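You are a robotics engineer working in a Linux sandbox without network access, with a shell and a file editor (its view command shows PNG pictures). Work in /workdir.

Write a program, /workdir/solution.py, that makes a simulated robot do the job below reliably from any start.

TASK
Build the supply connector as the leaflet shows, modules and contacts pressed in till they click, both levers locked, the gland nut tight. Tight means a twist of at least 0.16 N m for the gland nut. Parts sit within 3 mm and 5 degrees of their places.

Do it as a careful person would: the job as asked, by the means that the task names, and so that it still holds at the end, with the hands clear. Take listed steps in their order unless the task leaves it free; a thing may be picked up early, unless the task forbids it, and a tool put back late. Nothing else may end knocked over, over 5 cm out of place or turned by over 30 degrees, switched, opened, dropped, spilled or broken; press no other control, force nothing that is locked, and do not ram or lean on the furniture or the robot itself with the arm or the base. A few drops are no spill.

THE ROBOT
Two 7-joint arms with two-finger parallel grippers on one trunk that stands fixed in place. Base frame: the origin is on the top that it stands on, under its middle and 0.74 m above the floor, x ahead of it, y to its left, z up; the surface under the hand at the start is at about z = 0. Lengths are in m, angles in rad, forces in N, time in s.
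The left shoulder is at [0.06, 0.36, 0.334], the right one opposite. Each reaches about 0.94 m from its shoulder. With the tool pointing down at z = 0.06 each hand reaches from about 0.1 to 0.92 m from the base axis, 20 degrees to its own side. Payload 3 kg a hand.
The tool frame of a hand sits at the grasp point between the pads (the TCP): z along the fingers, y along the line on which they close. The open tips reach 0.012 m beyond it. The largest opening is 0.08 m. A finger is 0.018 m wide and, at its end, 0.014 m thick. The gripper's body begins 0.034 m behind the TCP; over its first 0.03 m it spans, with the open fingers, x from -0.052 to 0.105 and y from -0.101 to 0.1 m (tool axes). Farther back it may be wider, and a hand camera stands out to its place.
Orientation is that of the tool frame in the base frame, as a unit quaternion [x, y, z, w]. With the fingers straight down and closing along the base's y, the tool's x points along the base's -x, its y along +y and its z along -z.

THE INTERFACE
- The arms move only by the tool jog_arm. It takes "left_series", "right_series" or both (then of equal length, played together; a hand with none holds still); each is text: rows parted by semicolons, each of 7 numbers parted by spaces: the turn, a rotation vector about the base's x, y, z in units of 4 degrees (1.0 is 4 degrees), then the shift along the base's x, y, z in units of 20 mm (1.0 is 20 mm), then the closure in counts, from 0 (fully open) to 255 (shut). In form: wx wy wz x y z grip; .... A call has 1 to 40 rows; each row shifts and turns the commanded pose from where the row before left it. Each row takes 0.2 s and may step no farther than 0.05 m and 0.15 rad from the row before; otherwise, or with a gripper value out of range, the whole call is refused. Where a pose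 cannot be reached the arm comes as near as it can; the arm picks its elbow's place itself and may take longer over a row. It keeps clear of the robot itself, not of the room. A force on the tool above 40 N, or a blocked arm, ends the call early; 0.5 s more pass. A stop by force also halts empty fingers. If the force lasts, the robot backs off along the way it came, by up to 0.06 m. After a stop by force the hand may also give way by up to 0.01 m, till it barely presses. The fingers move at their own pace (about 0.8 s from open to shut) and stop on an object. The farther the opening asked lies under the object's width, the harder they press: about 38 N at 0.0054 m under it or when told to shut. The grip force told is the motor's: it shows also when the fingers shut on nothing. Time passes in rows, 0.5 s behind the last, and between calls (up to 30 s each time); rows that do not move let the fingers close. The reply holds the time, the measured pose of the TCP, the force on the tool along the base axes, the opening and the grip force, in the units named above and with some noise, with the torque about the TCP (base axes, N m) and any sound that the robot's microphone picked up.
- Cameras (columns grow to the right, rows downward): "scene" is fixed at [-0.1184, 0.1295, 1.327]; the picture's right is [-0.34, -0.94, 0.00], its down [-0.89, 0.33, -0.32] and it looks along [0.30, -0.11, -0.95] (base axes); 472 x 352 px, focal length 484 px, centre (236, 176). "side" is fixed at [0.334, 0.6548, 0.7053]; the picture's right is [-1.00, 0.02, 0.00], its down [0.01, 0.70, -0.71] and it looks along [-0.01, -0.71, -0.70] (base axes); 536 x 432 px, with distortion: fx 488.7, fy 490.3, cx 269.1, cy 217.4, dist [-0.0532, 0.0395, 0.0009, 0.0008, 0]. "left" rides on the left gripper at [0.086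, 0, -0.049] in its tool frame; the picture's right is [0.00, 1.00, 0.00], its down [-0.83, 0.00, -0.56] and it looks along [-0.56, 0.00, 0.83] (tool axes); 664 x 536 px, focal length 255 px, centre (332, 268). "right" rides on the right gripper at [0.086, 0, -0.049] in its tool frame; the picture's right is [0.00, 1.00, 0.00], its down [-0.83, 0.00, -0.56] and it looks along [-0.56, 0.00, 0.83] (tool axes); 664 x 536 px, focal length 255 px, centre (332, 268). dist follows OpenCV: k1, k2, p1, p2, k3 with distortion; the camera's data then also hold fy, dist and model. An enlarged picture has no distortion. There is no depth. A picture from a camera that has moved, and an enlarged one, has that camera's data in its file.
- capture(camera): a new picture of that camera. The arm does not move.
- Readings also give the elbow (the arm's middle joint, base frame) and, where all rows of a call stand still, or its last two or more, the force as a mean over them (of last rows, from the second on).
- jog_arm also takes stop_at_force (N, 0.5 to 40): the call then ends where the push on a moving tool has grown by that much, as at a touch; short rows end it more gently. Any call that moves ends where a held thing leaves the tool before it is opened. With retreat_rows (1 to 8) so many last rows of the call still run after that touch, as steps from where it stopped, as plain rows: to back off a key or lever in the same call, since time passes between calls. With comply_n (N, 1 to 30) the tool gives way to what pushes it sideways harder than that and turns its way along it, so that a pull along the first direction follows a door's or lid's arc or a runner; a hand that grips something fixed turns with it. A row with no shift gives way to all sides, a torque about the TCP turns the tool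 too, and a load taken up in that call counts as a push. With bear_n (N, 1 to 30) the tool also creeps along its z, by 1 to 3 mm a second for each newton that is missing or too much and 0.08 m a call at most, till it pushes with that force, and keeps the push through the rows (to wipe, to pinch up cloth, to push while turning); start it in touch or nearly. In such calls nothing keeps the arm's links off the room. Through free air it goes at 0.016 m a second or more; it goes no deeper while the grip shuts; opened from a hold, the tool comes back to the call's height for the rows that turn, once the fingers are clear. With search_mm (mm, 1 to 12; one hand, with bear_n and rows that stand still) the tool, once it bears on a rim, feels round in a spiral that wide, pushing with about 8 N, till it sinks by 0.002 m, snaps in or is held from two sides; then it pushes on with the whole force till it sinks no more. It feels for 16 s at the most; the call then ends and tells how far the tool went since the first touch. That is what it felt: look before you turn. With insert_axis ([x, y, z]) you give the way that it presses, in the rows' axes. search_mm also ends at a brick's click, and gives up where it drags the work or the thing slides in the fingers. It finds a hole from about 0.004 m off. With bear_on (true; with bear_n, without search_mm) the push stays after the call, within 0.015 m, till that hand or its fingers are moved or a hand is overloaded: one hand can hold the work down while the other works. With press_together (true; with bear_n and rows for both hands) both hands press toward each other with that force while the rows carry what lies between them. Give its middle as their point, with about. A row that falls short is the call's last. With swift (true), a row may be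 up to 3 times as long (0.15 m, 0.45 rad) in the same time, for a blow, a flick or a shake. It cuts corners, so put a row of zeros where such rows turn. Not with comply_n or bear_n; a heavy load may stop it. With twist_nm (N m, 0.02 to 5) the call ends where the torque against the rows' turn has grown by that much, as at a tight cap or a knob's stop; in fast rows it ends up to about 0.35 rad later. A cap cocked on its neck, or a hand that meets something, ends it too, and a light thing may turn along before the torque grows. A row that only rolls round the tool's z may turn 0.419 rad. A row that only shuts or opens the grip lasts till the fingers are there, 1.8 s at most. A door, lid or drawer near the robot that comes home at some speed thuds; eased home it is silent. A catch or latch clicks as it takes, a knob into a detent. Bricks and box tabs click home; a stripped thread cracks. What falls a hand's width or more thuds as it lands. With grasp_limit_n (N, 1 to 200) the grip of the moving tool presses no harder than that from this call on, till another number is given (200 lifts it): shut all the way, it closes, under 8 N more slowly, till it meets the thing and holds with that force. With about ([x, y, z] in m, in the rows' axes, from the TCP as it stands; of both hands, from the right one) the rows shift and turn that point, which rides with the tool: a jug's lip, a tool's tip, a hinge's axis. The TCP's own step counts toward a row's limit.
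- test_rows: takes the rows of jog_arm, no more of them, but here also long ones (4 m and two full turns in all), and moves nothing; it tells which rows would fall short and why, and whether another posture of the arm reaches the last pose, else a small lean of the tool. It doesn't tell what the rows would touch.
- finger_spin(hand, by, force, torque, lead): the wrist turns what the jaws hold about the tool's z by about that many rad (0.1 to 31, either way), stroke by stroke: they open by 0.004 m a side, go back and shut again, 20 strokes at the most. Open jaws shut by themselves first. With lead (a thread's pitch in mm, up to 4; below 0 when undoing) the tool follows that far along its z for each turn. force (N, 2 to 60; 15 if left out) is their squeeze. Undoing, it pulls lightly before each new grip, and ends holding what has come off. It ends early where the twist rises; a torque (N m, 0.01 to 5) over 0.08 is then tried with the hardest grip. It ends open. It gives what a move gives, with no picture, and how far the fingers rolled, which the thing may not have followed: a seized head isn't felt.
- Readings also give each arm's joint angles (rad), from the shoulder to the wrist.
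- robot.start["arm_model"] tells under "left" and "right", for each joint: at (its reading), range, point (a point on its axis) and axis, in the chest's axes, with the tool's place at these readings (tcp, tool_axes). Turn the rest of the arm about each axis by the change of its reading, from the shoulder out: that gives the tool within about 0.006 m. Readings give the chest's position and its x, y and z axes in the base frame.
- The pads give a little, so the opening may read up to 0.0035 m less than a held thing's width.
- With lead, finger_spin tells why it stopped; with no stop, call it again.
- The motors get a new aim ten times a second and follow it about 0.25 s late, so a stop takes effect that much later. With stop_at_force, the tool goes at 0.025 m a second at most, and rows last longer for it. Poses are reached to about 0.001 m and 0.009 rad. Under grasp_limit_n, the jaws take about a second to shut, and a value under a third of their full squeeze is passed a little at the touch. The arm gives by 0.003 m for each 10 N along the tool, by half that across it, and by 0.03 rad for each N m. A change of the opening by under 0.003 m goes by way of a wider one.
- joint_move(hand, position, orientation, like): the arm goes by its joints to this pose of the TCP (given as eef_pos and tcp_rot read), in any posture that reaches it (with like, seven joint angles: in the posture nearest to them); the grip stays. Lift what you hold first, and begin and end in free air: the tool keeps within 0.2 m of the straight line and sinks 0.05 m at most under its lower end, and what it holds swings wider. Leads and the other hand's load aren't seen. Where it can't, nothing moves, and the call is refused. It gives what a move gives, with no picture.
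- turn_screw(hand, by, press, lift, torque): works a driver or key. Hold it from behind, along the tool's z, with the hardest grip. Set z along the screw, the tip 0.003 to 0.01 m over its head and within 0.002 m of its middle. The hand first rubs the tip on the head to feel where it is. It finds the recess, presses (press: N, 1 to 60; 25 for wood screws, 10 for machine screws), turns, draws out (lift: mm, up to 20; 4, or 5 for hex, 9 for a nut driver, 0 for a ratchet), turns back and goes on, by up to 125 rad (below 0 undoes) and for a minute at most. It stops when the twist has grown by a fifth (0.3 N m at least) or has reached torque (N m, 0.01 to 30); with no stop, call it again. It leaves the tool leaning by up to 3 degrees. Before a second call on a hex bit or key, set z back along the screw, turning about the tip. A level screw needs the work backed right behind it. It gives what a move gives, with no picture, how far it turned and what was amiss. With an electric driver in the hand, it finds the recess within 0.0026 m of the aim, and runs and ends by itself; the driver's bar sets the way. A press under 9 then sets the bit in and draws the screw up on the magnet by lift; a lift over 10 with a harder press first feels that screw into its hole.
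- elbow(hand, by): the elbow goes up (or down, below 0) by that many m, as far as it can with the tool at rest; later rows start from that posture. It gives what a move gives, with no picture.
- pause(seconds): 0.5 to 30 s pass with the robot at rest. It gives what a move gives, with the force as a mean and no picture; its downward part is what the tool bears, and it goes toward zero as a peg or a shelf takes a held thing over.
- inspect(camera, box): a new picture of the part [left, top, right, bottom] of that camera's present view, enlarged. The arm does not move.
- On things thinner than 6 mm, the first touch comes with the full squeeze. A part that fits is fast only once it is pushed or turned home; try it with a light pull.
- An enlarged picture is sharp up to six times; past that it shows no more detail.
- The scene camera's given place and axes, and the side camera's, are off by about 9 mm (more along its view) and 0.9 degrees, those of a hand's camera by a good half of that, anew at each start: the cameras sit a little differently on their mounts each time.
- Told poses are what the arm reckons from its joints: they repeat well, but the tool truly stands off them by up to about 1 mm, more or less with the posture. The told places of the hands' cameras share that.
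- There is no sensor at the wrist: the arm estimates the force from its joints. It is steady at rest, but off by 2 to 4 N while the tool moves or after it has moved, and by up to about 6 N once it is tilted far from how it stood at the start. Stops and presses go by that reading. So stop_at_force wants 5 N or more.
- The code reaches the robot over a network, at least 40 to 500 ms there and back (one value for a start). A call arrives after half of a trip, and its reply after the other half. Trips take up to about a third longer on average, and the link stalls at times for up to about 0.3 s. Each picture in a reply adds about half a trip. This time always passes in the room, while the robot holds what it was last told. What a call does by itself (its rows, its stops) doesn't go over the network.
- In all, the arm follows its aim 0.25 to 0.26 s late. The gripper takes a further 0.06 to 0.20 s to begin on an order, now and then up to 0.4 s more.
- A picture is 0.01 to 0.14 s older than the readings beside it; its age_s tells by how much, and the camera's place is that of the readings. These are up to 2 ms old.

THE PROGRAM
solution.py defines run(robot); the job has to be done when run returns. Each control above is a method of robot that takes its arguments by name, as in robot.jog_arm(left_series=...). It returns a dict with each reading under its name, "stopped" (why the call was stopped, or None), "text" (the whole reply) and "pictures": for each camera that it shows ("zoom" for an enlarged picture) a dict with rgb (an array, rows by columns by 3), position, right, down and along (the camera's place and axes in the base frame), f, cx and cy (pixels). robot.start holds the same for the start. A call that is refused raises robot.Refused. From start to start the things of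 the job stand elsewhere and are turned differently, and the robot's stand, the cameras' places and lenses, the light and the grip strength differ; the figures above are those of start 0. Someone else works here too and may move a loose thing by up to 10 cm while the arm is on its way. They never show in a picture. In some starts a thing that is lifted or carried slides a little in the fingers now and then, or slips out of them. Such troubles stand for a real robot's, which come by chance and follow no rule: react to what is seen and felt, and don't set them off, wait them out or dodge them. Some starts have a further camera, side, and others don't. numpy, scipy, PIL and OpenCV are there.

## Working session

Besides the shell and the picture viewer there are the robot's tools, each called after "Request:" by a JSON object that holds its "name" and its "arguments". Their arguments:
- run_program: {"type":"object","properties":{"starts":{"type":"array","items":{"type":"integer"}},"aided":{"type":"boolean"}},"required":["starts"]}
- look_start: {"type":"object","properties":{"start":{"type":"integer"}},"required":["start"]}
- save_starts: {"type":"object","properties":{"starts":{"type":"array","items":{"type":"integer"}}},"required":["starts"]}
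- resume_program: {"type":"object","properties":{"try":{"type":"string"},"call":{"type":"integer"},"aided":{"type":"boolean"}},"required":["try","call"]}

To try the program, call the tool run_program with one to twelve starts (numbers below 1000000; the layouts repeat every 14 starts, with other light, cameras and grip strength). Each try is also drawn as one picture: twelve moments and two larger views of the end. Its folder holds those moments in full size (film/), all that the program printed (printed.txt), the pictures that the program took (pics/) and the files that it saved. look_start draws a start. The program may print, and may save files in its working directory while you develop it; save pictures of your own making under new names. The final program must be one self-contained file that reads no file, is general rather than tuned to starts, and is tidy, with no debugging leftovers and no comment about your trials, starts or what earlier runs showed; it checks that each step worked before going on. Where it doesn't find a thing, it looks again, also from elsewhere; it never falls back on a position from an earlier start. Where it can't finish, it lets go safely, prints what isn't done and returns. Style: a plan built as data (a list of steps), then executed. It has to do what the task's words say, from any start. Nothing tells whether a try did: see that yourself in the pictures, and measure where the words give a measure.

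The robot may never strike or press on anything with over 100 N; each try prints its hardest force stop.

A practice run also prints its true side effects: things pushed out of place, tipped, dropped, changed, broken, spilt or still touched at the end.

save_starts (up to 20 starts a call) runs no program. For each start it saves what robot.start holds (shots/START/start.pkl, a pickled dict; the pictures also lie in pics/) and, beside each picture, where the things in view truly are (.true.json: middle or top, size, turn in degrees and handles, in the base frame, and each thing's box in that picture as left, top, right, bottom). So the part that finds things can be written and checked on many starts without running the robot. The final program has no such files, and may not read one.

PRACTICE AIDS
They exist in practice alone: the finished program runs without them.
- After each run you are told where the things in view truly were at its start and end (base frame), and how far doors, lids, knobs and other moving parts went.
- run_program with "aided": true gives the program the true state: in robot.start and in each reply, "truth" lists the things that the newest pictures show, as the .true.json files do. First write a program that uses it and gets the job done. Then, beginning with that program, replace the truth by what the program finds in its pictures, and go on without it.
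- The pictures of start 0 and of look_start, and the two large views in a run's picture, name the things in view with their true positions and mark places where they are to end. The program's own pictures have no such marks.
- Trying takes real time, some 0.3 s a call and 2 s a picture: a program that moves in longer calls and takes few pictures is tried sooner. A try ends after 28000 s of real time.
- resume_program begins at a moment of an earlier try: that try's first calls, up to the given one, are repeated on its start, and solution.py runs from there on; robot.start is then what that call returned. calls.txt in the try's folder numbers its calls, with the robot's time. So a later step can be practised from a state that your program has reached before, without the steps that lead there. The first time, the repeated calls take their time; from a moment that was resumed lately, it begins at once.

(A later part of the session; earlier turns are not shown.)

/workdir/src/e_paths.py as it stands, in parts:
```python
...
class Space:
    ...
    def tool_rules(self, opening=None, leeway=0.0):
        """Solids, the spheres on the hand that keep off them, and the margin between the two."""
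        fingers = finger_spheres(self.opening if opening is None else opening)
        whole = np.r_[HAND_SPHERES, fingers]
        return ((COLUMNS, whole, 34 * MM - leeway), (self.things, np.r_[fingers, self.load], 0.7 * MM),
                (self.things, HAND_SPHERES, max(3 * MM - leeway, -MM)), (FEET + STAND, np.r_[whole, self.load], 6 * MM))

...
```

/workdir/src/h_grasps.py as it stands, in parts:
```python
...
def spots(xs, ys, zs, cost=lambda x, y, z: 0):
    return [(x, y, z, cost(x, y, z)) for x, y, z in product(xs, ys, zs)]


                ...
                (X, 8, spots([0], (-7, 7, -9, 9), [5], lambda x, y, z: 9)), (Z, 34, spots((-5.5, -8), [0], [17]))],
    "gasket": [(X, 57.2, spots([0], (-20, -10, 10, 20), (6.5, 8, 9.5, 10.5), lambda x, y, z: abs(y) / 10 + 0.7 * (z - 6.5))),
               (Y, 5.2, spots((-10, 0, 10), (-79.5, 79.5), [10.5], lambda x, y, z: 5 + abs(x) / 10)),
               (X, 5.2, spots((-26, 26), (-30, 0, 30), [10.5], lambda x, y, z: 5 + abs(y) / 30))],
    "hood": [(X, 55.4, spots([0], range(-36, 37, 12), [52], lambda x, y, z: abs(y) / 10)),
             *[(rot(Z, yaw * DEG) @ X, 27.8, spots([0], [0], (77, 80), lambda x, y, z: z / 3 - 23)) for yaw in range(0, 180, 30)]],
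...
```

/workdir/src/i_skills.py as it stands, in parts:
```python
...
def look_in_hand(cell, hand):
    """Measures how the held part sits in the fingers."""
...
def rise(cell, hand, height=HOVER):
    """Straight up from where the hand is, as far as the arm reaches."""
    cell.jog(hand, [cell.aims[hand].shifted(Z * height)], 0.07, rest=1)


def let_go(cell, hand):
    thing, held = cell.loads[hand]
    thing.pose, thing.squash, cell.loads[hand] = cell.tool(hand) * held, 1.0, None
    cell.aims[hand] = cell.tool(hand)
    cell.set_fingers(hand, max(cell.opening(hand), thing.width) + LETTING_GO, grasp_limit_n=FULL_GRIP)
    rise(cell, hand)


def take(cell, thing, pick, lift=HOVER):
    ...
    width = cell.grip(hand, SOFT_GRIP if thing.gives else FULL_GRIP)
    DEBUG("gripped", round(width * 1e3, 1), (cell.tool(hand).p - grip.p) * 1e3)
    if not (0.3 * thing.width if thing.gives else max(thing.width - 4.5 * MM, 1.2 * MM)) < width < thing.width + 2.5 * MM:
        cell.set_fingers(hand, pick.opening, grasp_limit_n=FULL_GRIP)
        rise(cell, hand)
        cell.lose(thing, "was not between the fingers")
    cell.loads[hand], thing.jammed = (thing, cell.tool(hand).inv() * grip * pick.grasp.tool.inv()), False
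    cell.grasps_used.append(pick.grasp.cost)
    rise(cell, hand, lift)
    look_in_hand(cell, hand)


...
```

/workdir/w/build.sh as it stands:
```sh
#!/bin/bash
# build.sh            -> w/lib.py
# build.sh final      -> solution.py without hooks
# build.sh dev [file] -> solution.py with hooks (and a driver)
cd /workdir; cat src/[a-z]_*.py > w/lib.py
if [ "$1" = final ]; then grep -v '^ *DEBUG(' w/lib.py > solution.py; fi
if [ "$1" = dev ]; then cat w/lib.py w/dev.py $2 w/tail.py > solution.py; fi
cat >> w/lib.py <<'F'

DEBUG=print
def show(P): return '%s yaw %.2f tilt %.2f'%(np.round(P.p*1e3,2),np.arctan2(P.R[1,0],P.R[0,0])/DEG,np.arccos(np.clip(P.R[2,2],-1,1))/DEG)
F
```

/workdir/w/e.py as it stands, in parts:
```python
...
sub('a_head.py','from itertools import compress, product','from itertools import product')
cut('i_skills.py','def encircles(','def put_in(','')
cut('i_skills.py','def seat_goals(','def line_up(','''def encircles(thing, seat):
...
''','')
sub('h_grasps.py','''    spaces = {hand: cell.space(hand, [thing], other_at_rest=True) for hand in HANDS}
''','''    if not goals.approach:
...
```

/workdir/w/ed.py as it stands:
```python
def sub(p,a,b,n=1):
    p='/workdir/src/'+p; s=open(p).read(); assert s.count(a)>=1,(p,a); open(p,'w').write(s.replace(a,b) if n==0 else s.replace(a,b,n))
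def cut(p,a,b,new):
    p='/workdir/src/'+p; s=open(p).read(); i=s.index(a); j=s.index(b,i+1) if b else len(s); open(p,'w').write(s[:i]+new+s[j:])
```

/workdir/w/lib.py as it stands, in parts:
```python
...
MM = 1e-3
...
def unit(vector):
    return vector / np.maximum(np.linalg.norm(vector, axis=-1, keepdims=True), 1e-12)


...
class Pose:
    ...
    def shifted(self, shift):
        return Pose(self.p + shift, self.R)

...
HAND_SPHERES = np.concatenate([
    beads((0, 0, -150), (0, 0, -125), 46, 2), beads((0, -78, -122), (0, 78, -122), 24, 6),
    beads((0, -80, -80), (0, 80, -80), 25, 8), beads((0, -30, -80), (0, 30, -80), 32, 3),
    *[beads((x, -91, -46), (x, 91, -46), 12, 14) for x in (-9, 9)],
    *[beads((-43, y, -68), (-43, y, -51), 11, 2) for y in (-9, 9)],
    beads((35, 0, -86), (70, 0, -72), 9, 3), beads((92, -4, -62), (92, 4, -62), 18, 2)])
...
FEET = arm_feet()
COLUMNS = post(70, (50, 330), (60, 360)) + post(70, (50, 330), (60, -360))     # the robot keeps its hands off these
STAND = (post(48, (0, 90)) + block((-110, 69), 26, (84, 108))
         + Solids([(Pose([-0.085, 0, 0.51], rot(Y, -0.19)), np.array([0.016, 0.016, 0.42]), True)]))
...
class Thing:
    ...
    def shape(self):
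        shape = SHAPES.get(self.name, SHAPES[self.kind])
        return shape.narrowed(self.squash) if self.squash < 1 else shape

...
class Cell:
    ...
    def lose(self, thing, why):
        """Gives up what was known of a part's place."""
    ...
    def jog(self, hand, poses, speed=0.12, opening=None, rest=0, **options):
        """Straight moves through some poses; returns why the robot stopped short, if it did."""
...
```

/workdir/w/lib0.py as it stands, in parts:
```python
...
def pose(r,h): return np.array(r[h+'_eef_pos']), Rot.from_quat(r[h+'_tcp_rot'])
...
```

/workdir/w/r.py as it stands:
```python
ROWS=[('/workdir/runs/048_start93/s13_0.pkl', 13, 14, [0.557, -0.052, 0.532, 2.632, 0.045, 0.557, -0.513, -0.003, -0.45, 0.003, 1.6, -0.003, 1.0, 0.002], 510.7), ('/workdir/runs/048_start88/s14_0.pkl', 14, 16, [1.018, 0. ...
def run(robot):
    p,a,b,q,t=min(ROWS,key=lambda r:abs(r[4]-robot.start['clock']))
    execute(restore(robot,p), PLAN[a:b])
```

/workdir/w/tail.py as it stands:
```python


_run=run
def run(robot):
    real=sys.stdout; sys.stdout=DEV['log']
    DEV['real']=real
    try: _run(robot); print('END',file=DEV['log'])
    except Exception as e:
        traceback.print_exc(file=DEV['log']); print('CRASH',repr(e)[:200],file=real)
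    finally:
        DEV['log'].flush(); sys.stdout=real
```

```bash
cd /workdir/w && python - <<'E'
from ed import *
cut('h_grasps.py','    "gasket": [(X, 57.2','    "hood": [(X, 55.4','''    "gasket": [(X, 57.2, spots([0], (-20, -10, 10, 20), (9.5, 10.5), lambda x, y, z: abs(y) / 10 + z - 9.5)),
               (Y, 5.2, spots((-10, 0, 10), (-79.5, 79.5), [10.5], lambda x, y, z: 3 + abs(x) / 10)),
               (X, 5.2, spots((-26, 26), (-30, 0, 30), [10.5], lambda x, y, z: 3 + abs(y) / 30))],
''')
sub('e_paths.py','''        whole = np.r_[HAND_SPHERES, fingers]
        return ((COLUMNS, whole, 34 * MM - leeway), (self.things, np.r_[fingers, self.load], 0.7 * MM),
                (self.things, HAND_SPHERES, max(3 * MM - leeway, -MM)), (FEET + STAND, np.r_[whole, self.load], 6 * MM))''',
'''        whole = np.r_[HAND_SPHERES, fingers, self.load]
        return ((COLUMNS, whole, 34 * MM - leeway), (self.things, np.r_[fingers, self.load], 0.7 * MM),
                (self.things, HAND_SPHERES, max(3 * MM - leeway, -MM)), (FEET + STAND, whole, 6 * MM))''')
sub('i_skills.py','''def let_go(cell, hand):''','''def lift_out(cell, hand, height):
    """Lifts the part just gripped and looks how it sits; close to an arm's column it moves away from that first."""
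    thing, start = cell.loads[hand][0], cell.aims[hand]
    offsets = np.concatenate([thing.pose(thing.shape.skin) - column.p for column, *_ in COLUMNS.items]) * [1, 1, 0]
    nearest = min(offsets, key=np.linalg.norm)
    away = unit(nearest) * max(0.1 - np.linalg.norm(nearest), 0)
    detour = [start.shifted(away + Z * 12 * MM)] * bool(away.any())
    cell.jog(hand, [*detour, start.shifted(away + Z * height)], 0.07, rest=1)
    try:
        look_in_hand(cell, hand)
    except Trouble:
        if thing.gives:
            cell.jog(hand, [*detour, start.shifted(Z * MM)], 0.025, stop_at_force=8)
            let_go(cell, hand)
            cell.lose(thing, "swung in the fingers and was put back")
        raise


def let_go(cell, hand):''')
sub('i_skills.py','''    rise(cell, hand, lift)
    look_in_hand(cell, hand)
''','''    lift_out(cell, hand, lift)
''')
E
./build.sh dev w/r.py; cat ../src/g_find.py
```

```text
# ---------------------------------------------------------- finding things

CORNERS = np.array(list(product((-1, 1), repeat=3)))


def edge_points(view):
    """Rays through the edges of a picture, each with a second ray one pixel along the edge, and their strengths."""
    image = cv2.GaussianBlur(np.log(view.rgb.astype(np.float32) + 40), (0, 0), 1.1)
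    dx, dy = (cv2.Sobel(image, cv2.CV_32F, *order) / 8 for order in ((1, 0), (0, 1)))
    channel = np.hypot(dx, dy).argmax(2)[..., None]
    dx, dy = (np.take_along_axis(change, channel, 2)[..., 0] for change in (dx, dy))
    faint = max(3 * np.median(np.hypot(dx, dy)), 0.008)
    rows, columns = np.nonzero(cv2.Canny(*((change * 20 / faint).astype(np.int16) for change in (dx, dy)), 16, 30,
                                         L2gradient=True))
    pixels, along = np.c_[columns, rows], np.c_[-dy[rows, columns], dx[rows, columns]]
    contrast = (along ** 2).sum(1)
    rays = view.rays(pixels)
    keep = rays[:, 2] < -0.3 * np.linalg.norm(rays, axis=1)
    tiles, tile_of = np.unique(pixels[keep] // 6, axis=0, return_inverse=True)
    through = view.rays(tiles * 6 + 2.5)
    ends = view.pose.p + through * (0.02 - view.pose.p[2]) / through[:, 2:]
    keep[keep] = ~view.blinds.hide(ends, view.pose.p)[tile_of.ravel()]
    step = along / np.abs(along).max(1, keepdims=True)
    return rays[keep], view.rays(pixels + step)[keep], (contrast / (contrast + (1.5 * faint) ** 2))[keep]


class EdgeMap:
    """For a patch of the bench: how many of some views see a level edge, by height, direction and place."""
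    DIRECTIONS = 12
    BORDER = 120    # cells round the patch
    RIM = 18        # cells by which a shape is tried beside a place

    def __init__(self, views, low, high, grain=1.5 * MM):
        self.grain, self.rise = grain, grain * 4 / 3
        self.low = np.array(low) - self.BORDER * grain
        self.size = np.ceil(np.subtract(high, low) / grain).astype(int) + 2 * self.BORDER
        coarse = np.mgrid[:self.size[0]:6, :self.size[1]:6].transpose(1, 2, 0) + 2.5
        places = np.dstack([self.low + coarse * grain, np.full(coarse.shape[:2], 0.02)]).reshape(-1, 3)
        cover, edges = np.zeros(len(places)), [np.zeros((0, 8))]
        for view in views:
            seen = view.holds(places) & (unit(view.pose.p - places)[:, 2] > 0.3)
            seen[seen] = ~view.blinds.hide(places[seen], view.pose.p)
            cover += seen
            rays, next_rays, strength = edge_points(view)
            slope = rays[:, :2] / rays[:, 2:]
            step = next_rays[:, :2] / next_rays[:, 2:] - slope
            edges.append(np.c_[np.tile(view.pose.p, (len(rays), 1)), slope, step, strength])
        self.edges = np.concatenate(edges)
        cover = cv2.resize(cover.reshape(coarse.shape[:2]), None, fx=6, fy=6)[:self.size[0], :self.size[1]]
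        self.cover = cover.astype(np.float32) + 0.1 * min(len(views), 5)
        self.layers = {}

    def forget(self, solids):
        """Drops the edges that are seen on some solids."""
        for eye in np.unique(self.edges[:, :3], axis=0):
            rows = np.flatnonzero((self.edges[:, :3] == eye).all(1))
            ends = np.c_[eye[:2] - self.edges[rows, 3:5] * eye[2], np.zeros(len(rows))]
            ends, end_of = np.unique(np.round(ends / MM) @ [1, 1j, 0], return_inverse=True)
            covered = solids.hide(np.c_[ends.real, ends.imag, 0 * ends.real] * MM, eye, -1.5 * MM)
            self.edges[rows[covered[end_of]], 7] = 0
        self.edges, self.layers = self.edges[self.edges[:, 7] > 0], {}

    def layer(self, number):
        if number not in self.layers:
            eye, slope, step, strength = np.split(self.edges, (3, 5, 7), axis=1)
            drop = number * self.rise - eye[:, 2:]
            cells = np.round((eye[:, :2] + slope * drop - self.low) / self.grain).astype(int)
            inside = ((cells >= 0) & (cells < self.size)).all(1)
            weight = (strength[:, 0] * np.linalg.norm(step * drop, axis=1) / self.grain)[inside]
            direction = np.arctan2(step[inside, 1], step[inside, 0]) / np.pi * self.DIRECTIONS
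            votes = np.zeros((self.DIRECTIONS, *self.size), np.float32)
            for offset in (-1, 0, 1):
                nearest = np.round(direction).astype(int) + offset
                share = np.minimum(weight, 1) * np.clip(1.5 - np.abs(direction - nearest), 0, 1)
                places = np.ravel_multi_index((nearest % self.DIRECTIONS, *cells[inside].T), votes.shape)
                np.add.at(votes.ravel(), places, share.astype(np.float32))
            blurred = np.array([cv2.GaussianBlur(plane, (0, 0), 0.7) for plane in votes]) / self.cover
            self.layers[number] = (np.sqrt(np.minimum(1.75 * blurred, 1)) * 255).astype(np.uint8)
        return self.layers[number]

    def scores(self, points, directions, window):
        """How well some pieces of edge, given as from the bench's origin, suit each place in a window of cells."""
        total = np.zeros([side.stop - side.start for side in window], np.uint16)
        corners = np.round(points[:, :2] / self.grain).astype(int) + [side.start for side in window]
        planes = np.round(directions / np.pi * self.DIRECTIONS).astype(int) % self.DIRECTIONS
        for (i, j), layer, plane in zip(corners.tolist(), np.round(points[:, 2] / self.rise).tolist(), planes):
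            total += self.layer(layer)[plane, i:i + total.shape[0], j:j + total.shape[1]]
        return total * np.float32(1 / 255 / len(points))

    def relief(self, solids):
        """The height of some solids at each place of the patch, in layers; -1 outside it."""
        relief = np.zeros(self.size, np.int32)
        hulls = [pose((polygon(1 / MM, 0, 12)[:, :1] + [Z, -Z] if is_round else CORNERS).reshape(-1, 3) * half)
                 for pose, half, is_round in solids.items]
        for hull in sorted(hulls, key=lambda hull: hull[:, 2].max()):
            cells = np.round((hull[:, :2] - self.low) / self.grain).astype(np.int32)[:, ::-1]
            if hull[:, 2].min() < 0.08:
                cv2.fillConvexPoly(relief, cv2.convexHull(cells.copy()), round(hull[:, 2].max() / self.rise))
        return np.pad(relief[self.BORDER:-self.BORDER, self.BORDER:-self.BORDER], self.BORDER, constant_values=-1)

    def floors(self, supports=Solids(), others=Solids(), reach=0.0, highest=0.0):
        """For each height that a thing may rest at, the cells that are within reach of such a floor."""
        relief, floors = self.relief(supports), {}
        free = self.relief(others) == 0
        for level in np.unique(relief[(relief >= 0) & (relief * self.rise <= highest)]):
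            allowed = free & (ndimage.maximum_filter(relief == level, 2 * round(reach / self.grain) + 1))
            if allowed.sum() > 30:
                floors[level * self.rise] = allowed
        return floors

    def candidates(self, shape, attitude, floors, count, sweep=np.pi):
        """The best places for a shape in an attitude, turned about the vertical by up to a sweep, with their scores.

        A place counts less if the shape fits beside it too, as it does along some longer edge.
        """
        best, which, poses = np.zeros(self.size, np.float32), np.zeros(self.size, int), []
        points, directions = seen_from_above(shape, resting(shape, attitude))
        if abs(attitude[2, 2]) > 0.99:
            sweep = min(sweep, np.pi / (shape.symmetry or 1000))
        yaws = np.linspace(-sweep, sweep, int(np.ceil(sweep * shape.radius / (1.2 * self.grain))), endpoint=False)
        aside = np.minimum(0.7 * np.ptp(points, axis=0) / self.grain, self.RIM - 1)[:2, None] * [X, Y]
        for height, allowed in floors.items():
            window = ndimage.find_objects(allowed.astype(np.uint8))[0]
            wider = tuple(slice(side.start - self.RIM, side.stop + self.RIM) for side in window)
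            start = resting(shape, attitude, height)
            for yaw in yaws:
                scores = self.scores(points @ rot(Z, yaw).T + height * Z, directions + yaw, wider)
                shifts = np.round(np.r_[[0 * X], aside, -aside] @ rot(Z, yaw).T).astype(int) + self.RIM
                own, *beside = (scores[i:i + len(scores) - 2 * self.RIM, j:j + scores.shape[1] - 2 * self.RIM]
                                for i, j, _ in shifts)
                scores = (own - 0.6 * np.maximum.reduce(beside)) * allowed[window]
                np.copyto(which[window], len(poses), where=scores > best[window])
                np.maximum(best[window], scores, out=best[window])
                poses.append(Pose(R=rot(Z, yaw)) * start)
        peaks = np.argwhere((best == ndimage.maximum_filter(best, 9)) & (best > 0))
        peaks = peaks[np.argsort(-best[tuple(peaks.T)])[:count]]
        return [(best[i, j], poses[which[i, j]].shifted([*self.low + np.array([i, j]) * self.grain, 0]))
                for i, j in peaks]


def seen_from_above(shape, pose, count=70):
    """Evenly spread points on those edges of a shape that show from above, and the directions of the edges there."""
    lines = pose(shape.lines(pose.inv()(10 * Z)))
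    span = lines[:, 1] - lines[:, 0]
    reach = np.cumsum(np.hypot(span[:, 0], span[:, 1]))
    marks = (np.arange(8 * count) + 0.5) * reach[-1] / (8 * count)
    line = np.searchsorted(reach, marks)
    points = lines[line, 1] - span[line] * ((reach[line] - marks) / np.hypot(*span[line, :2].T))[:, None]
    solids = shape.solids.placed(pose)
    hidden = sum(solids.hide(points + unit(eye) * 1.5 * MM, eye) for eye in CORNERS[1::2] * [3, 3, 10])
    shown = np.flatnonzero(hidden < 3)
    shown = shown[np.linspace(0, len(shown) - 1, min(count, int(reach[-1] / (2 * MM)))).astype(int)]
    return points[shown], np.arctan2(span[line[shown], 1], span[line[shown], 0])


def resting(shape, R, height=0.0):
    """The pose of a shape that is turned so, with its middle over the origin and its lowest point at a height."""
    middle = R @ shape.middle
    return Pose([-middle[0], -middle[1], height - shape.solids.placed(Pose(R=R)).lowest()], R)


def in_sight(view, points, solids):
    """Which of some points, close together, a view shows."""
    seen, middle = view.holds(points, 6), points.mean(0)
    if seen.any():
        screens = (solids + view.blinds).near_line(view.pose.p, middle, np.linalg.norm(points - middle, axis=1).max())
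        seen &= ~screens.hide(points + unit(view.pose.p - points) * 2 * MM, view.pose.p)
    return seen


def views_of(views, shape, pose, solids, count=6):
    """The views that show most of a shape, one from each place."""
    points, ranking = pose(shape.skin[::len(shape.skin) // 20 + 1]), {}
    for view in views:
        share = in_sight(view, points, solids).mean()
        worth, place = share ** 2 / view.pixel_size(points.mean(0)), tuple(np.round(view.pose.p / 0.02))
        if share > 0.3 and worth > ranking.get(place, (0,))[0]:
            ranking[place] = worth, view
    return [view for _, view in sorted(ranking.values(), key=lambda entry: -entry[0])[:count]]


def colour_at(views, points, solids):
    """The middling colour of some points, as logarithms of red, green and blue."""
    colours = [view.sample(view.project(points[in_sight(view, points, solids)])) for view in views]
    return np.log(np.median(np.concatenate(colours + [np.full((1, 3), 128)]), axis=0) + 5)


def redness(views, points, solids):
    red, green, _ = colour_at(views, points, solids)
    return red - green


def hole_likeness(views, pose, solids):
    """For each module, how like its holes the top of one at a pose looks (-1 to 1)."""
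    grid = np.mgrid[-13:13.1:0.5, -7:7.1:0.5].reshape(2, -1).T
    shifts = np.mgrid[-1.5:1.6:0.5, -1.5:1.6:0.5].reshape(2, -1).T
    patterns = np.array([np.clip(np.linalg.norm(grid[:, None] - hole_centres(*counts), axis=2).min(1) - bore + 0.5, 0, 1)
                         for *counts, bore in HOLES.values()])
    patterns = unit(patterns - patterns.mean(1, keepdims=True))
    top, scores = pose(np.dstack([grid + shifts[:, None], np.full((len(shifts), len(grid)), 36)]) * MM), []
    for view in views:
        if unit(view.pose.p - pose.p) @ pose.R[:, 2] > 0.4 and in_sight(view, top[len(top) // 2, ::17], solids).mean() > 0.9:
            shade = view.sample(view.project(top)).mean(2)
            scores.append((unit(shade - shade.mean(1, keepdims=True)) @ patterns.T).max(0))
    return dict(zip(HOLES, np.mean(scores or [np.zeros(len(HOLES))], axis=0)))


def weigh(views, shape, pose, ways, others):
    """Fits a shape to some views at once, then judges it in each by itself, as every camera is a little off."""
    pose = fit_shape(views, shape, pose, ways, others, 3 * MM, 2).pose
    fits = [fit_shape([view], shape, pose, freedom(view.pose.R.T[:2] * MM), others) for view in views]
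    amount = sum(fit.amount for fit in fits)
    return Fit(pose, sum(fit.share * fit.amount for fit in fits) / (amount + 10), amount)


def spot_fixture(views, shape, low, high, heights, grain):
    """The best fit of a large thing that faces the robot somewhere in a patch."""
    edge_map = EdgeMap(views, low, high, grain)
    floors = dict.fromkeys(heights, edge_map.floors()[0])
    ways = freedom([X * 3 * grain, Y * 3 * grain, Z * grain * (len(heights) > 1)], [Z * 3 * DEG])
    fits = [(score, fit_shape(views_of(views, shape, pose, Solids()), shape, pose, ways, finest=grain, guesses=2))
            for score, pose in edge_map.candidates(shape, np.eye(3), floors, 3, 35 * DEG)]
    return max(fits, key=lambda entry: entry[0] + entry[1].share, default=(0, Fit(Pose(), 0, 0)))[1]
```

Request:
{"name": "resume_program", "arguments": {"try": "048_start88", "call": 369}}

```text
start 88: the program ran to its end; ended at 654 s after 87 calls; force stops 0; side effects: none; picture: runs/052_start88/film.png
truly, at the start (base frame, m): module frame middle [0.369, -0.101, 0.009], turned -91.0 degrees; red gasket middle [0.172, -0.479, 0.013], turned -68.0 degrees; connector hood middle [0.334, -0.439, 0.04], turned -90.0 degrees; blue gland plug middle [0.458, -0.492, 0.012], turned -54.0 degrees; beige signal module middle [0.434, -0.099, 0.018], turned 38.0 degrees; blue air module middle [0.125, 0.072, 0.018], turned -143.0 degrees; black power module middle [0.246, 0.065, 0.022], turned -122.0 degrees; green data module middle [0.141, 0.277, 0.018], turned -26.0 degrees; orange motor module middle [0.061, -0.087, 0.018], turned -17.0 degrees; white coax module middle [0.374, 0.039, 0.018], turned 42.0 degrees; power contact middle [0.424, -0.285, 0.017],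 turned -178.0 degrees; power contact middle [0.142, -0.195, 0.017], turned 102.0 degrees; gland nut middle [0.342, -0.605, 0.013], turned 174.0 degrees; connector leaflet middle [0.599, -0.138, 0.133], turned -97.0 degrees; contact rack middle [0.37, -0.265, 0.009], turned -90.0 degrees
truly, at the end (base frame, m): module frame middle [0.256, -0.176, 0.049], turned -90.0 degrees; red gasket middle [0.255, -0.18, 0.039], turned -90.0 degrees; connector hood middle [0.256, -0.18, 0.082], turned -90.0 degrees; blue gland plug middle [0.458, -0.492, 0.012], turned -54.0 degrees; beige signal module middle [0.256, -0.129, 0.061], turned 90.0 degrees; blue air module middle [0.256, -0.15, 0.061], turned -90.0 degrees; black power module middle [0.256, -0.17, 0.061], turned 90.0 degrees; green data module middle [0.256, -0.191, 0.061], turned -91.0 degrees; orange motor module middle [0.256, -0.211, 0.061], turned 90.0 degrees; white coax module middle [0.256, -0.232, 0.061], turned -89.0 degrees; power contact middle [0.249, -0.17, 0.08], turned -163.0 degrees; power contact middle [0.263, -0.17, 0.08], turned 42.0 degrees; gland nut middle [0.342, -0.605, 0.013], turned 174.0 degrees
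truly, parts that move: left locking lever turns from 0 (shut) to 48 (open) degrees: 48 at the start, 48 to 48 on the way, 48 at the end; right locking lever turns from 0 (shut) to 48 (open) degrees: 48 at the start, 48 to 48 on the way, 48 at the end
The connector is built.
```

```bash
cd /workdir/w && ./build.sh dev
```

```text
(no output)
```

Request:
{"name": "run_program", "arguments": {"starts": [100,106,109,99,104]}}

```text
start 100: the program ran to its end; ended at 1036 s after 545 calls; force stops 0; side effects: none; picture: runs/053_start100/film.png
truly, at the start (base frame, m): module frame middle [0.368, 0.004, 0.009], turned 89.0 degrees; red gasket middle [0.277, -0.366, 0.013], turned -96.0 degrees; connector hood middle [0.426, -0.464, 0.04], turned 149.0 degrees; blue gland plug middle [0.151, -0.23, 0.012], turned 119.0 degrees; beige signal module middle [0.07, -0.058, 0.018], turned 19.0 degrees; blue air module middle [0.042, 0.129, 0.018], turned 60.0 degrees; black power module middle [0.248, 0.132, 0.022], turned -81.0 degrees; green data module middle [0.334, 0.137, 0.022], turned -60.0 degrees; orange motor module middle [0.304, 0.342, 0.018], turned -170.0 degrees; white coax module middle [0.151, 0.235, 0.018], turned 136.0 degrees; power contact middle [0.433, 0.159, 0.017], turned 3.0 degrees; power contact middle [0.441, -0.105, 0.017], turned 41.0 degrees; gland nut middle [0.253, -0.55, 0.013], turned -73.0 degrees; connector leaflet middle [0.61, -0.064, 0.133], turned -98.0 degrees; gasket rest middle [0.277, -0.366, 0.005], turned -96.0 degrees; contact rack middle [0.37, -0.165, 0.009], turned -90.0 degrees
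truly, at the end (base frame, m): module frame middle [0.255, -0.077, 0.049], turned -90.0 degrees; red gasket middle [0.255, -0.079, 0.039], turned 90.0 degrees; connector hood middle [0.255, -0.08, 0.082], turned -91.0 degrees; blue gland plug middle [0.255, -0.08, 0.12], turned 133.0 degrees; beige signal module middle [0.255, -0.029, 0.061], turned 89.0 degrees; blue air module middle [0.255, -0.05, 0.061], turned 90.0 degrees; black power module middle [0.255, -0.07, 0.061], turned -90.0 degrees; green data module middle [0.255, -0.091, 0.061], turned -90.0 degrees; orange motor module middle [0.255, -0.112, 0.061], turned -90.0 degrees; white coax module middle [0.255, -0.132, 0.061], turned 90.0 degrees; power contact middle [0.263, -0.071, 0.08], turned -72.0 degrees; power contact middle [0.248, -0.071, 0.08], turned -102.0 degrees; gland nut middle [0.255, -0.08, 0.123], turned 119.0 degrees
truly, parts that move: left locking lever turns from 0 (shut) to 48 (open) degrees: 48 at the start, 0.1 to 48 on the way, 0.1 at the end; right locking lever turns from 0 (shut) to 48 (open) degrees: 48 at the start, -0 to 48 on the way, 0.1 at the end
Trouble with the first contact in the black module: the first contact slipped out of the fingers
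The connector is built.

start 106: the program ran to its end; ended at 1034 s after 533 calls; force stops 0; side effects: none; picture: runs/053_start106/film.png
truly, at the start (base frame, m): module frame middle [0.381, 0.079, 0.009], turned -89.0 degrees; red gasket middle [0.269, -0.274, 0.013], turned -85.0 degrees; connector hood middle [0.268, -0.537, 0.04], turned 175.0 degrees; blue gland plug middle [0.362, -0.306, 0.012], turned 22.0 degrees; beige signal module middle [0.241, 0.173, 0.022], turned 41.0 degrees; blue air module middle [0.171, 0.034, 0.018], turned 119.0 degrees; black power module middle [0.369, 0.26, 0.018], turned -86.0 degrees; green data module middle [0.196, 0.239, 0.022], turned 107.0 degrees; orange motor module middle [0.12, 0.061, 0.018], turned 83.0 degrees; white coax module middle [0.466, 0.335, 0.018], turned -60.0 degrees; power contact middle [0.03, -0.162, 0.017], turned 75.0 degrees; power contact middle [0.367, -0.212, 0.017], turned 159.0 degrees; gland nut middle [0.344, -0.386, 0.013], turned -81.0 degrees; connector leaflet middle [0.611, -0.131, 0.133], turned -107.0 degrees; contact rack middle [0.37, -0.115, 0.009], turned -90.0 degrees; gasket rest middle [0.269, -0.274, 0.005], turned -85.0 degrees
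truly, at the end (base frame, m): module frame middle [0.254, -0.025, 0.049], turned -90.0 degrees; red gasket middle [0.255, -0.03, 0.039], turned 90.0 degrees; connector hood middle [0.255, -0.03, 0.082], turned -91.0 degrees; blue gland plug middle [0.255, -0.031, 0.12], turned 22.0 degrees; beige signal module middle [0.254, 0.022, 0.061], turned 90.0 degrees; blue air module middle [0.254, 0.002, 0.061], turned 90.0 degrees; black power module middle [0.254, -0.019, 0.061], turned -90.0 degrees; green data module middle [0.254, -0.04, 0.061], turned -91.0 degrees; orange motor module middle [0.254, -0.06, 0.061], turned 90.0 degrees; white coax module middle [0.254, -0.081, 0.061], turned 90.0 degrees; power contact middle [0.262, -0.019, 0.08], turned -46.0 degrees; power contact middle [0.247, -0.019, 0.08], turned -127.0 degrees; gland nut middle [0.255, -0.03, 0.123], turned 179.0 degrees
truly, parts that move: left locking lever turns from 0 (shut) to 48 (open) degrees: 48 at the start, 0 to 48 on the way, 0 at the end; right locking lever turns from 0 (shut) to 48 (open) degrees: 48 at the start, -0 to 48 on the way, 0 at the end
Trouble with calibrating the right camera: the looks of the right camera at the housing do not agree
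Trouble with the frame in the housing: the frame was not between the fingers
The connector is built.

start 109: the program ran to its end; ended at 962 s after 548 calls; force stops 0; side effects: none; picture: runs/053_start109/film.png
truly, at the start (base frame, m): module frame middle [0.136, -0.045, 0.009], turned 103.0 degrees; red gasket middle [0.221, -0.352, 0.013], turned -86.0 degrees; connector hood middle [0.409, -0.365, 0.04], turned -170.0 degrees; blue gland plug middle [0.303, -0.498, 0.012], turned -19.0 degrees; beige signal module middle [0.384, 0.171, 0.018], turned -48.0 degrees; blue air module middle [0.087, 0.149, 0.018], turned -37.0 degrees; black power module middle [0.147, 0.195, 0.018], turned 0.0 degrees; green data module middle [0.421, 0.297, 0.018], turned 6.0 degrees; orange motor module middle [0.438, -0.052, 0.018], turned 127.0 degrees; white coax module middle [0.211, 0.162, 0.022], turned -144.0 degrees; power contact middle [0.338, 0.051, 0.017], turned 164.0 degrees; power contact middle [0.42, -0.159, 0.017], turned -18.0 degrees; gland nut middle [0.431, -0.552, 0.013], turned -94.0 degrees; connector leaflet middle [0.589, -0.061, 0.133], turned -91.0 degrees; gasket rest middle [0.221, -0.352, 0.005], turned -86.0 degrees; contact rack middle [0.37, -0.165, 0.009], turned -90.0 degrees
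truly, at the end (base frame, m): module frame middle [0.256, -0.075, 0.049], turned -90.0 degrees; red gasket middle [0.255, -0.079, 0.039], turned 90.0 degrees; connector hood middle [0.255, -0.08, 0.082], turned -91.0 degrees; blue gland plug middle [0.255, -0.081, 0.12], turned -95.0 degrees; beige signal module middle [0.256, -0.028, 0.061], turned -90.0 degrees; blue air module middle [0.256, -0.048, 0.062], turned -90.0 degrees; black power module middle [0.256, -0.069, 0.061], turned 90.0 degrees; green data module middle [0.256, -0.089, 0.061], turned -91.0 degrees; orange motor module middle [0.256, -0.11, 0.061], turned 90.0 degrees; white coax module middle [0.256, -0.131, 0.061], turned 90.0 degrees; power contact middle [0.248, -0.069, 0.08], turned -1.0 degrees; power contact middle [0.263, -0.069, 0.08], turned 41.0 degrees; gland nut middle [0.255, -0.08, 0.123], turned -60.0 degrees
truly, parts that move: left locking lever turns from 0 (shut) to 48 (open) degrees: 48 at the start, 0 to 48 on the way, 0 at the end; right locking lever turns from 0 (shut) to 48 (open) degrees: 48 at the start, 0 to 48 on the way, 0 at the end
Trouble with the gasket on the housing: the gasket is not where it was
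Trouble with the plug in the hood: the plug was not between the fingers
The connector is built.

start 99: the program ran to its end; ended at 1007 s after 559 calls; force stops 1, the hardest at 40 N; side effects: none; picture: runs/053_start99/film.png
truly, at the start (base frame, m): module frame middle [0.379, -0.127, 0.009], turned -77.0 degrees; red gasket middle [0.218, -0.478, 0.013], turned -78.0 degrees; connector hood middle [0.386, -0.585, 0.04], turned 124.0 degrees; blue gland plug middle [0.214, -0.61, 0.012], turned 105.0 degrees; beige signal module middle [0.385, 0.045, 0.018], turned 37.0 degrees; blue air module middle [0.391, 0.192, 0.018], turned -156.0 degrees; black power module middle [0.051, 0.169, 0.018], turned 45.0 degrees; green data module middle [0.114, -0.032, 0.018], turned 116.0 degrees; orange motor module middle [0.46, -0.124, 0.018], turned 27.0 degrees; white coax module middle [0.444, 0.019, 0.018], turned -96.0 degrees; power contact middle [0.157, -0.156, 0.017], turned -80.0 degrees; power contact middle [0.183, -0.356, 0.017], turned 63.0 degrees; gland nut middle [0.222, -0.71, 0.013], turned 2.0 degrees; connector leaflet middle [0.607, -0.157, 0.133], turned -89.0 degrees; contact rack middle [0.37, -0.265, 0.009], turned -90.0 degrees; left locking lever middle [0.255, -0.077, 0.027], turned to 48.0 degrees (shut 0.0, open 48.0)
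truly, at the end (base frame, m): module frame middle [0.255, -0.177, 0.049], turned -90.0 degrees; red gasket middle [0.255, -0.18, 0.039], turned -90.0 degrees; connector hood middle [0.255, -0.18, 0.082], turned -90.0 degrees; blue gland plug middle [0.255, -0.18, 0.12], turned 15.0 degrees; beige signal module middle [0.255, -0.129, 0.061], turned 90.0 degrees; blue air module middle [0.255, -0.15, 0.061], turned 90.0 degrees; black power module middle [0.255, -0.17, 0.061], turned -90.0 degrees; green data module middle [0.255, -0.191, 0.061], turned 90.0 degrees; orange motor module middle [0.255, -0.212, 0.061], turned -90.0 degrees; white coax module middle [0.255, -0.233, 0.061], turned -90.0 degrees; power contact middle [0.262, -0.171, 0.08], turned -163.0 degrees; power contact middle [0.247, -0.171, 0.08], turned 75.0 degrees; gland nut middle [0.255, -0.18, 0.123], turned 120.0 degrees
truly, parts that move: left locking lever turns from 0 (shut) to 48 (open) degrees: 48 at the start, 0.1 to 48 on the way, 0.1 at the end; right locking lever turns from 0 (shut) to 48 (open) degrees: 48 at the start, 0.2 to 48 on the way, 0.2 at the end
Trouble with the green module in the frame: the green module slipped out of the fingers
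The connector is built.

start 104: the program ran to its end; ended at 1203 s after 677 calls; force stops 0; side effects: none; picture: runs/053_start104/film.png
truly, at the start (base frame, m): module frame middle [0.417, -0.077, 0.009], turned -122.0 degrees; red gasket middle [0.161, -0.481, 0.013], turned -98.0 degrees; connector hood middle [0.246, -0.683, 0.04], turned 27.0 degrees; blue gland plug middle [0.471, -0.393, 0.012], turned -49.0 degrees; beige signal module middle [0.375, 0.076, 0.009], turned 25.0 degrees; blue air module middle [0.07, -0.049, 0.018], turned 12.0 degrees; black power module middle [0.435, 0.229, 0.018], turned 0.0 degrees; green data module middle [0.303, 0.222, 0.022], turned -4.0 degrees; orange motor module middle [0.056, 0.097, 0.018], turned -48.0 degrees; white coax module middle [0.374, 0.021, 0.018], turned 72.0 degrees; power contact middle [0.459, 0.047, 0.017], turned -148.0 degrees; power contact middle [0.15, -0.226, 0.017], turned 168.0 degrees; gland nut middle [0.374, -0.527, 0.013], turned 95.0 degrees; connector leaflet middle [0.604, -0.099, 0.133], turned -93.0 degrees; contact rack middle [0.37, -0.265, 0.009], turned -90.0 degrees; right locking lever middle [0.255, -0.283, 0.027], turned to 48.0 degrees (shut 0.0, open 48.0)
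truly, at the end (base frame, m): module frame middle [0.255, -0.177, 0.049], turned -90.0 degrees; red gasket middle [0.255, -0.18, 0.039], turned 90.0 degrees; connector hood middle [0.255, -0.18, 0.082], turned 89.0 degrees; blue gland plug middle [0.255, -0.18, 0.12], turned -177.0 degrees; beige signal module middle [0.255, -0.129, 0.061], turned -90.0 degrees; blue air module middle [0.255, -0.15, 0.061], turned 90.0 degrees; black power module middle [0.255, -0.171, 0.061], turned -90.0 degrees; green data module middle [0.255, -0.191, 0.061], turned 91.0 degrees; orange motor module middle [0.255, -0.212, 0.061], turned 90.0 degrees; white coax module middle [0.255, -0.232, 0.061], turned 90.0 degrees; power contact middle [0.247, -0.171, 0.08], turned -107.0 degrees; power contact middle [0.262, -0.171, 0.08], turned -161.0 degrees; gland nut middle [0.255, -0.18, 0.123], turned 179.0 degrees
truly, parts that move: right locking lever turns from 0 (shut) to 48 (open) degrees: 48 at the start, -0 to 48 on the way, 0.3 at the end; left locking lever turns from 0 (shut) to 48 (open) degrees: 48 at the start, -0 to 48 on the way, 0.1 at the end
Trouble with the gasket on the housing: the gasket slipped out of the fingers
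Trouble with the gasket on the housing: the right arm was stopped: stopped (right hand): the held thing left the tool; the commanded pose is now the m
While clearing the right hand: the gasket slipped out of the fingers
Trouble with the gasket on the housing: the gasket is not where it was
Trouble with the gasket on the housing: the gasket was not between the fingers
Trouble with the gasket on the housing: the gasket has shifted
The connector is built.
```

```bash
cd /workdir; for s in 100 106 109 99; do echo "#### $s"; grep -v "     view\|^  cand\|^  tint\|^  round\|^STATE" runs/053_start$s/calls.log | grep -B9 -A1 "^Trouble" | cut -c1-260; done
```

```text
#### 100
284 t=492.7 jog_arm left {'left_series': 10, 'stop_at_force': 8} p [433.1 158.6  31.5] F [-1.3, 0.7, 2.4] open 27.3 g 0.0  
285 t=493.9 jog_arm left {'left_series': 1, 'grasp_limit_n': 200} p [433.1 158.6  31.6] F [-0.7, 1.2, 2.9] open 9.9 g 38.0  
gripped 9.9 [-0.0781  0.0771  0.2772]
286 t=495.6 jog_arm left {'left_series': 5} p [432.7 158.9  86.6] F [-1.3, 0.2, 0.3] open 9.9 g 37.9  
287 t=495.6 inspect left {'box': [235, 315, 411, 457]} p [432.7 158.9  86.6] F [-1.3, 0.2, 0.3] open 9.9 g 37.9  
held first contact moved [ 1.2 -0.4 -0.6] [ 0.1 -0.1  0. ] 0.39 49
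288 t=498.9 joint_move left {} p [378.3  47.5 106.7] F [-0.7, 1.0, 1.1] open 0.0 g 26.9 q [0.288, 0.175, 0.456, 2.574, -0.188, 0.421, -1.211] drift 0.21 stopped (left hand): the held thing left the tool; the commanded pose is now the measured one
289 t=500.5 pause right {'seconds': 0.8} p [ 534.8 -359.9  847.4] F [0.2, 2.5, 0.4] open 33.4 g 0.1  

Trouble with the first contact in the black module: the first contact slipped out of the fingers
290 t=502.3 jog_arm left {'left_series': 5} p [378.2  48.  156.2] F [-0.3, 0.0, 0.2] open 0.0 g 27.7  
#### 106
22 t=43.5 inspect right {'box': [203, 0, 664, 372]} p [291.2 -61.2 177.8] F [0.7, -0.1, 0.0] open 80.0 g 0.0  
23 t=47.0 joint_move right {} p [268.9  21.7 184.3] F [-0.6, 0.4, -0.3] open 80.0 g 0.1 q [-0.038, -0.183, 1.152, 2.595, 0.164, 0.637, 1.496] drift 0.01 
24 t=47.0 inspect right {'box': [67, 0, 480, 333]} p [268.9  21.7 184.3] F [-0.6, 0.4, -0.3] open 80.0 g 0.1  
25 t=51.5 joint_move right {} p [268.8  38.7 183.7] F [1.6, -0.9, 0.4] open 80.0 g 0.1 q [-0.066, -0.148, 1.189, 2.594, 0.197, 0.553, 0.435] drift 0.03 
26 t=51.5 inspect right {'box': [0, 0, 491, 396]} p [268.8  38.7 183.7] F [1.6, -0.9, 0.4] open 80.0 g 0.1  
27 t=56.0 joint_move right {} p [295.9 -94.  178.6] F [-1.0, -0.5, 0.0] open 80.0 g 0.0 q [0.051, -0.389, 0.803, 2.81, 0.756, 0.75, -0.543] drift 0.01 
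28 t=56.0 inspect right {'box': [130, 0, 556, 344]} p [295.9 -94.  178.6] F [-1.0, -0.5, 0.0] open 80.0 g 0.0  
calib right [ -6.328   -3.5631 -12.9612] [-0.1893  0.5182 -0.3338] [249.58 -37.57   4.26] yaw 1.16 tilt 0.00 10.839923274903054

Trouble with calibrating the right camera: the looks of the right camera at the housing do not agree
29 t=59.3 jog_arm right {'right_series': 2} p [295.8 -93.9 190.1] F [-0.9, -1.1, 1.0] open 80.0 g 0.1  
--
93 t=162.3 inspect left {'box': [142, 89, 517, 392]} p [379.6  89.3  78.9] F [1.8, 1.3, -0.9] open 55.0 g 0.1  
loose frame [380.08  75.34  -0.27] yaw 0.77 tilt 0.00 moved [ 0.1 -0.1 -0.3] 0.76 279
94 t=164.5 jog_arm left {'left_series': 5} p [379.6  89.5  61.6] F [0.7, 0.5, -0.2] open 55.0 g 0.1  
95 t=167.3 jog_arm left {'left_series': 10, 'stop_at_force': 8} p [379.6  89.3  23.2] F [-0.2, -0.5, 0.2] open 55.0 g 0.1  
96 t=168.7 jog_arm left {'left_series': 1, 'grasp_limit_n': 200} p [379.5  89.3  23.2] F [-1.0, -0.3, 0.4] open 18.6 g 28.1  
gripped 18.6 [-0.3885 -0.0353 -0.0257]
97 t=170.2 jog_arm left {'left_series': 1, 'grasp_limit_n': 200} p [379.5  89.3  23.2] F [-0.1, -0.5, 0.4] open 54.6 g 0.1  
98 t=171.9 jog_arm left {'left_series': 5} p [379.7  89.7  78.2] F [0.2, 1.1, -0.1] open 54.6 g 0.1  

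Trouble with the frame in the housing: the frame was not between the fingers
99 t=173.7 jog_arm left {'left_series': 5} p [380.1  89.1 128.4] F [0.6, 0.4, -2.2] open 54.6 g 0.2  
#### 109
328 t=519.8 jog_arm left {'left_series': 1, 'grasp_limit_n': 200} p [559.4 373.6  17.9] F [1.1, -0.5, 0.3] open 9.4 g 0.1  head pan, tilt: [-0.276, 1.157]
329 t=521.6 jog_arm left {'left_series': 5} p [558.9 373.7  72.6] F [-0.4, 0.5, 1.4] open 9.4 g 0.1  head pan, tilt: [-0.276, 1.157]
pick gasket ('left', '[  0. -20.  14.] yaw 90.00 tilt 180.00', 73, np.float64(8.2), Nudge(skew=0.0, offset=0.0, leeway=0.0))
330 t=523.5 jog_arm left {'left_series': 1, 'grasp_limit_n': 200} p [558.8 373.9  72.5] F [0.1, 0.7, 1.3] open 72.8 g 0.2  head pan, tilt: [-0.276, 1.157]
331 t=525.5 joint_move left {} p [529.6 364.7  69.2] F [-0.3, -0.9, 1.2] open 72.8 g 0.0 q [0.037, 0.312, -0.044, 2.478, -0.166, 0.368, 0.932] drift 0.03 head pan, tilt: [-0.276, 1.157]
332 t=527.6 joint_move left {} p [500.4 360.   69.2] F [0.9, -0.9, 1.3] open 72.8 g 0.1 q [-0.044, 0.258, 0.037, 2.583, -0.035, 0.302, 0.024] drift 0.01 head pan, tilt: [-0.276, 1.157]
333 t=527.6 inspect left {'box': [104, 0, 564, 372]} p [500.4 360.   69.2] F [0.9, -0.9, 1.3] open 72.8 g 0.1  
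loose gasket [480.2  365.53   0.37] yaw 90.28 tilt 0.00 moved [0.2 5.4 0.4] 0.24 253

Trouble with the gasket on the housing: the gasket is not where it was
334 t=529.6 jog_arm left {'left_series': 5} p [500.  360.  118.7] F [-0.5, -0.4, 0.1] open 72.8 g 0.0  head pan, tilt: [-0.276, 1.157]
--
467 t=749.1 inspect right {'box': [267, 240, 382, 333]} p [ 304.3 -498.1   81.9] F [0.9, 0.5, -0.7] open 34.7 g 0.0  
loose plug [ 303.09 -497.82   -0.65] yaw 105.15 tilt 0.00 moved [-1.2  0.3 -0.6] 0.69 83
468 t=751.0 jog_arm right {'right_series': 5} p [ 303.1 -497.9   64.2] F [-0.1, 1.3, 1.2] open 34.7 g 0.0  head pan, tilt: [-0.276, 1.157]
469 t=753.7 jog_arm right {'right_series': 10, 'stop_at_force': 8} p [ 303.  -498.    25.8] F [-0.7, 1.0, 0.0] open 34.7 g 0.1  head pan, tilt: [-0.276, 1.157]
470 t=754.9 jog_arm right {'right_series': 1, 'grasp_limit_n': 200} p [ 303.  -498.    25.8] F [-0.7, 1.1, -0.2] open 0.0 g 32.9  head pan, tilt: [-0.276, 1.157]
gripped 0.0 [-0.0887 -0.1787 -0.052 ]
471 t=756.2 jog_arm right {'right_series': 1, 'grasp_limit_n': 200} p [ 303.  -498.    25.8] F [-0.9, 1.0, -0.2] open 35.0 g 0.2  head pan, tilt: [-0.276, 1.157]
472 t=757.9 jog_arm right {'right_series': 5} p [ 302.8 -497.7   80.7] F [0.6, 2.3, -0.9] open 35.0 g 0.0  head pan, tilt: [-0.276, 1.157]

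Trouble with the plug in the hood: the plug was not between the fingers
473 t=759.5 jog_arm right {'right_series': 5} p [ 302.7 -497.7  131. ] F [0.7, 1.5, 1.3] open 35.0 g 0.0  head pan, tilt: [-0.276, 1.157]
#### 99
204 t=334.9 joint_move left {} p [119.2 -46.8  83.1] F [1.6, 0.6, -0.2] open 45.8 g 0.1 q [0.278, 0.469, 1.042, 2.489, -0.524, 0.75, -2.487] drift 0.02 stops so far: 1, the hardest at 40 N
205 t=334.9 inspect left {'box': [254, 226, 388, 334]} p [119.2 -46.8  83.1] F [1.6, 0.6, -0.2] open 45.8 g 0.1  
loose green module [113.85 -31.9   -0.07] yaw -154.48 tilt 0.00 moved [ 0.9  0.8 -0.1] 0.66 143
206 t=337.1 jog_arm left {'left_series': 5} p [118.7 -41.2  67.7] F [-1.9, -0.1, 0.1] open 45.8 g 0.0  stops so far: 1, the hardest at 40 N
207 t=339.8 jog_arm left {'left_series': 10, 'stop_at_force': 8} p [114.2 -32.9  30.6] F [-0.6, 0.8, 0.4] open 45.8 g 0.1  stops so far: 1, the hardest at 40 N
208 t=341.1 jog_arm left {'left_series': 1, 'grasp_limit_n': 200} p [114.2 -32.8  30.5] F [-0.1, 0.8, 0.7] open 29.7 g 23.2  stops so far: 1, the hardest at 40 N
gripped 29.7 [-0.0373 -0.078   0.1878]
209 t=342.8 jog_arm left {'left_series': 5} p [113.8 -32.3  85.8] F [-0.2, 1.3, -1.8] open 0.0 g 18.3  stops so far: 1, the hardest at 40 N

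Trouble with the green module in the frame: the green module slipped out of the fingers
210 t=343.7 jog_arm left {'left_series': 5} p [113.7 -32.4  85.7] F [-0.7, 0.6, -2.4] open 0.0 g 18.0  stops so far: 1, the hardest at 40 N | stopped in row 1 (left hand): the held thing left the tool; the commanded pose is now the measured one
```

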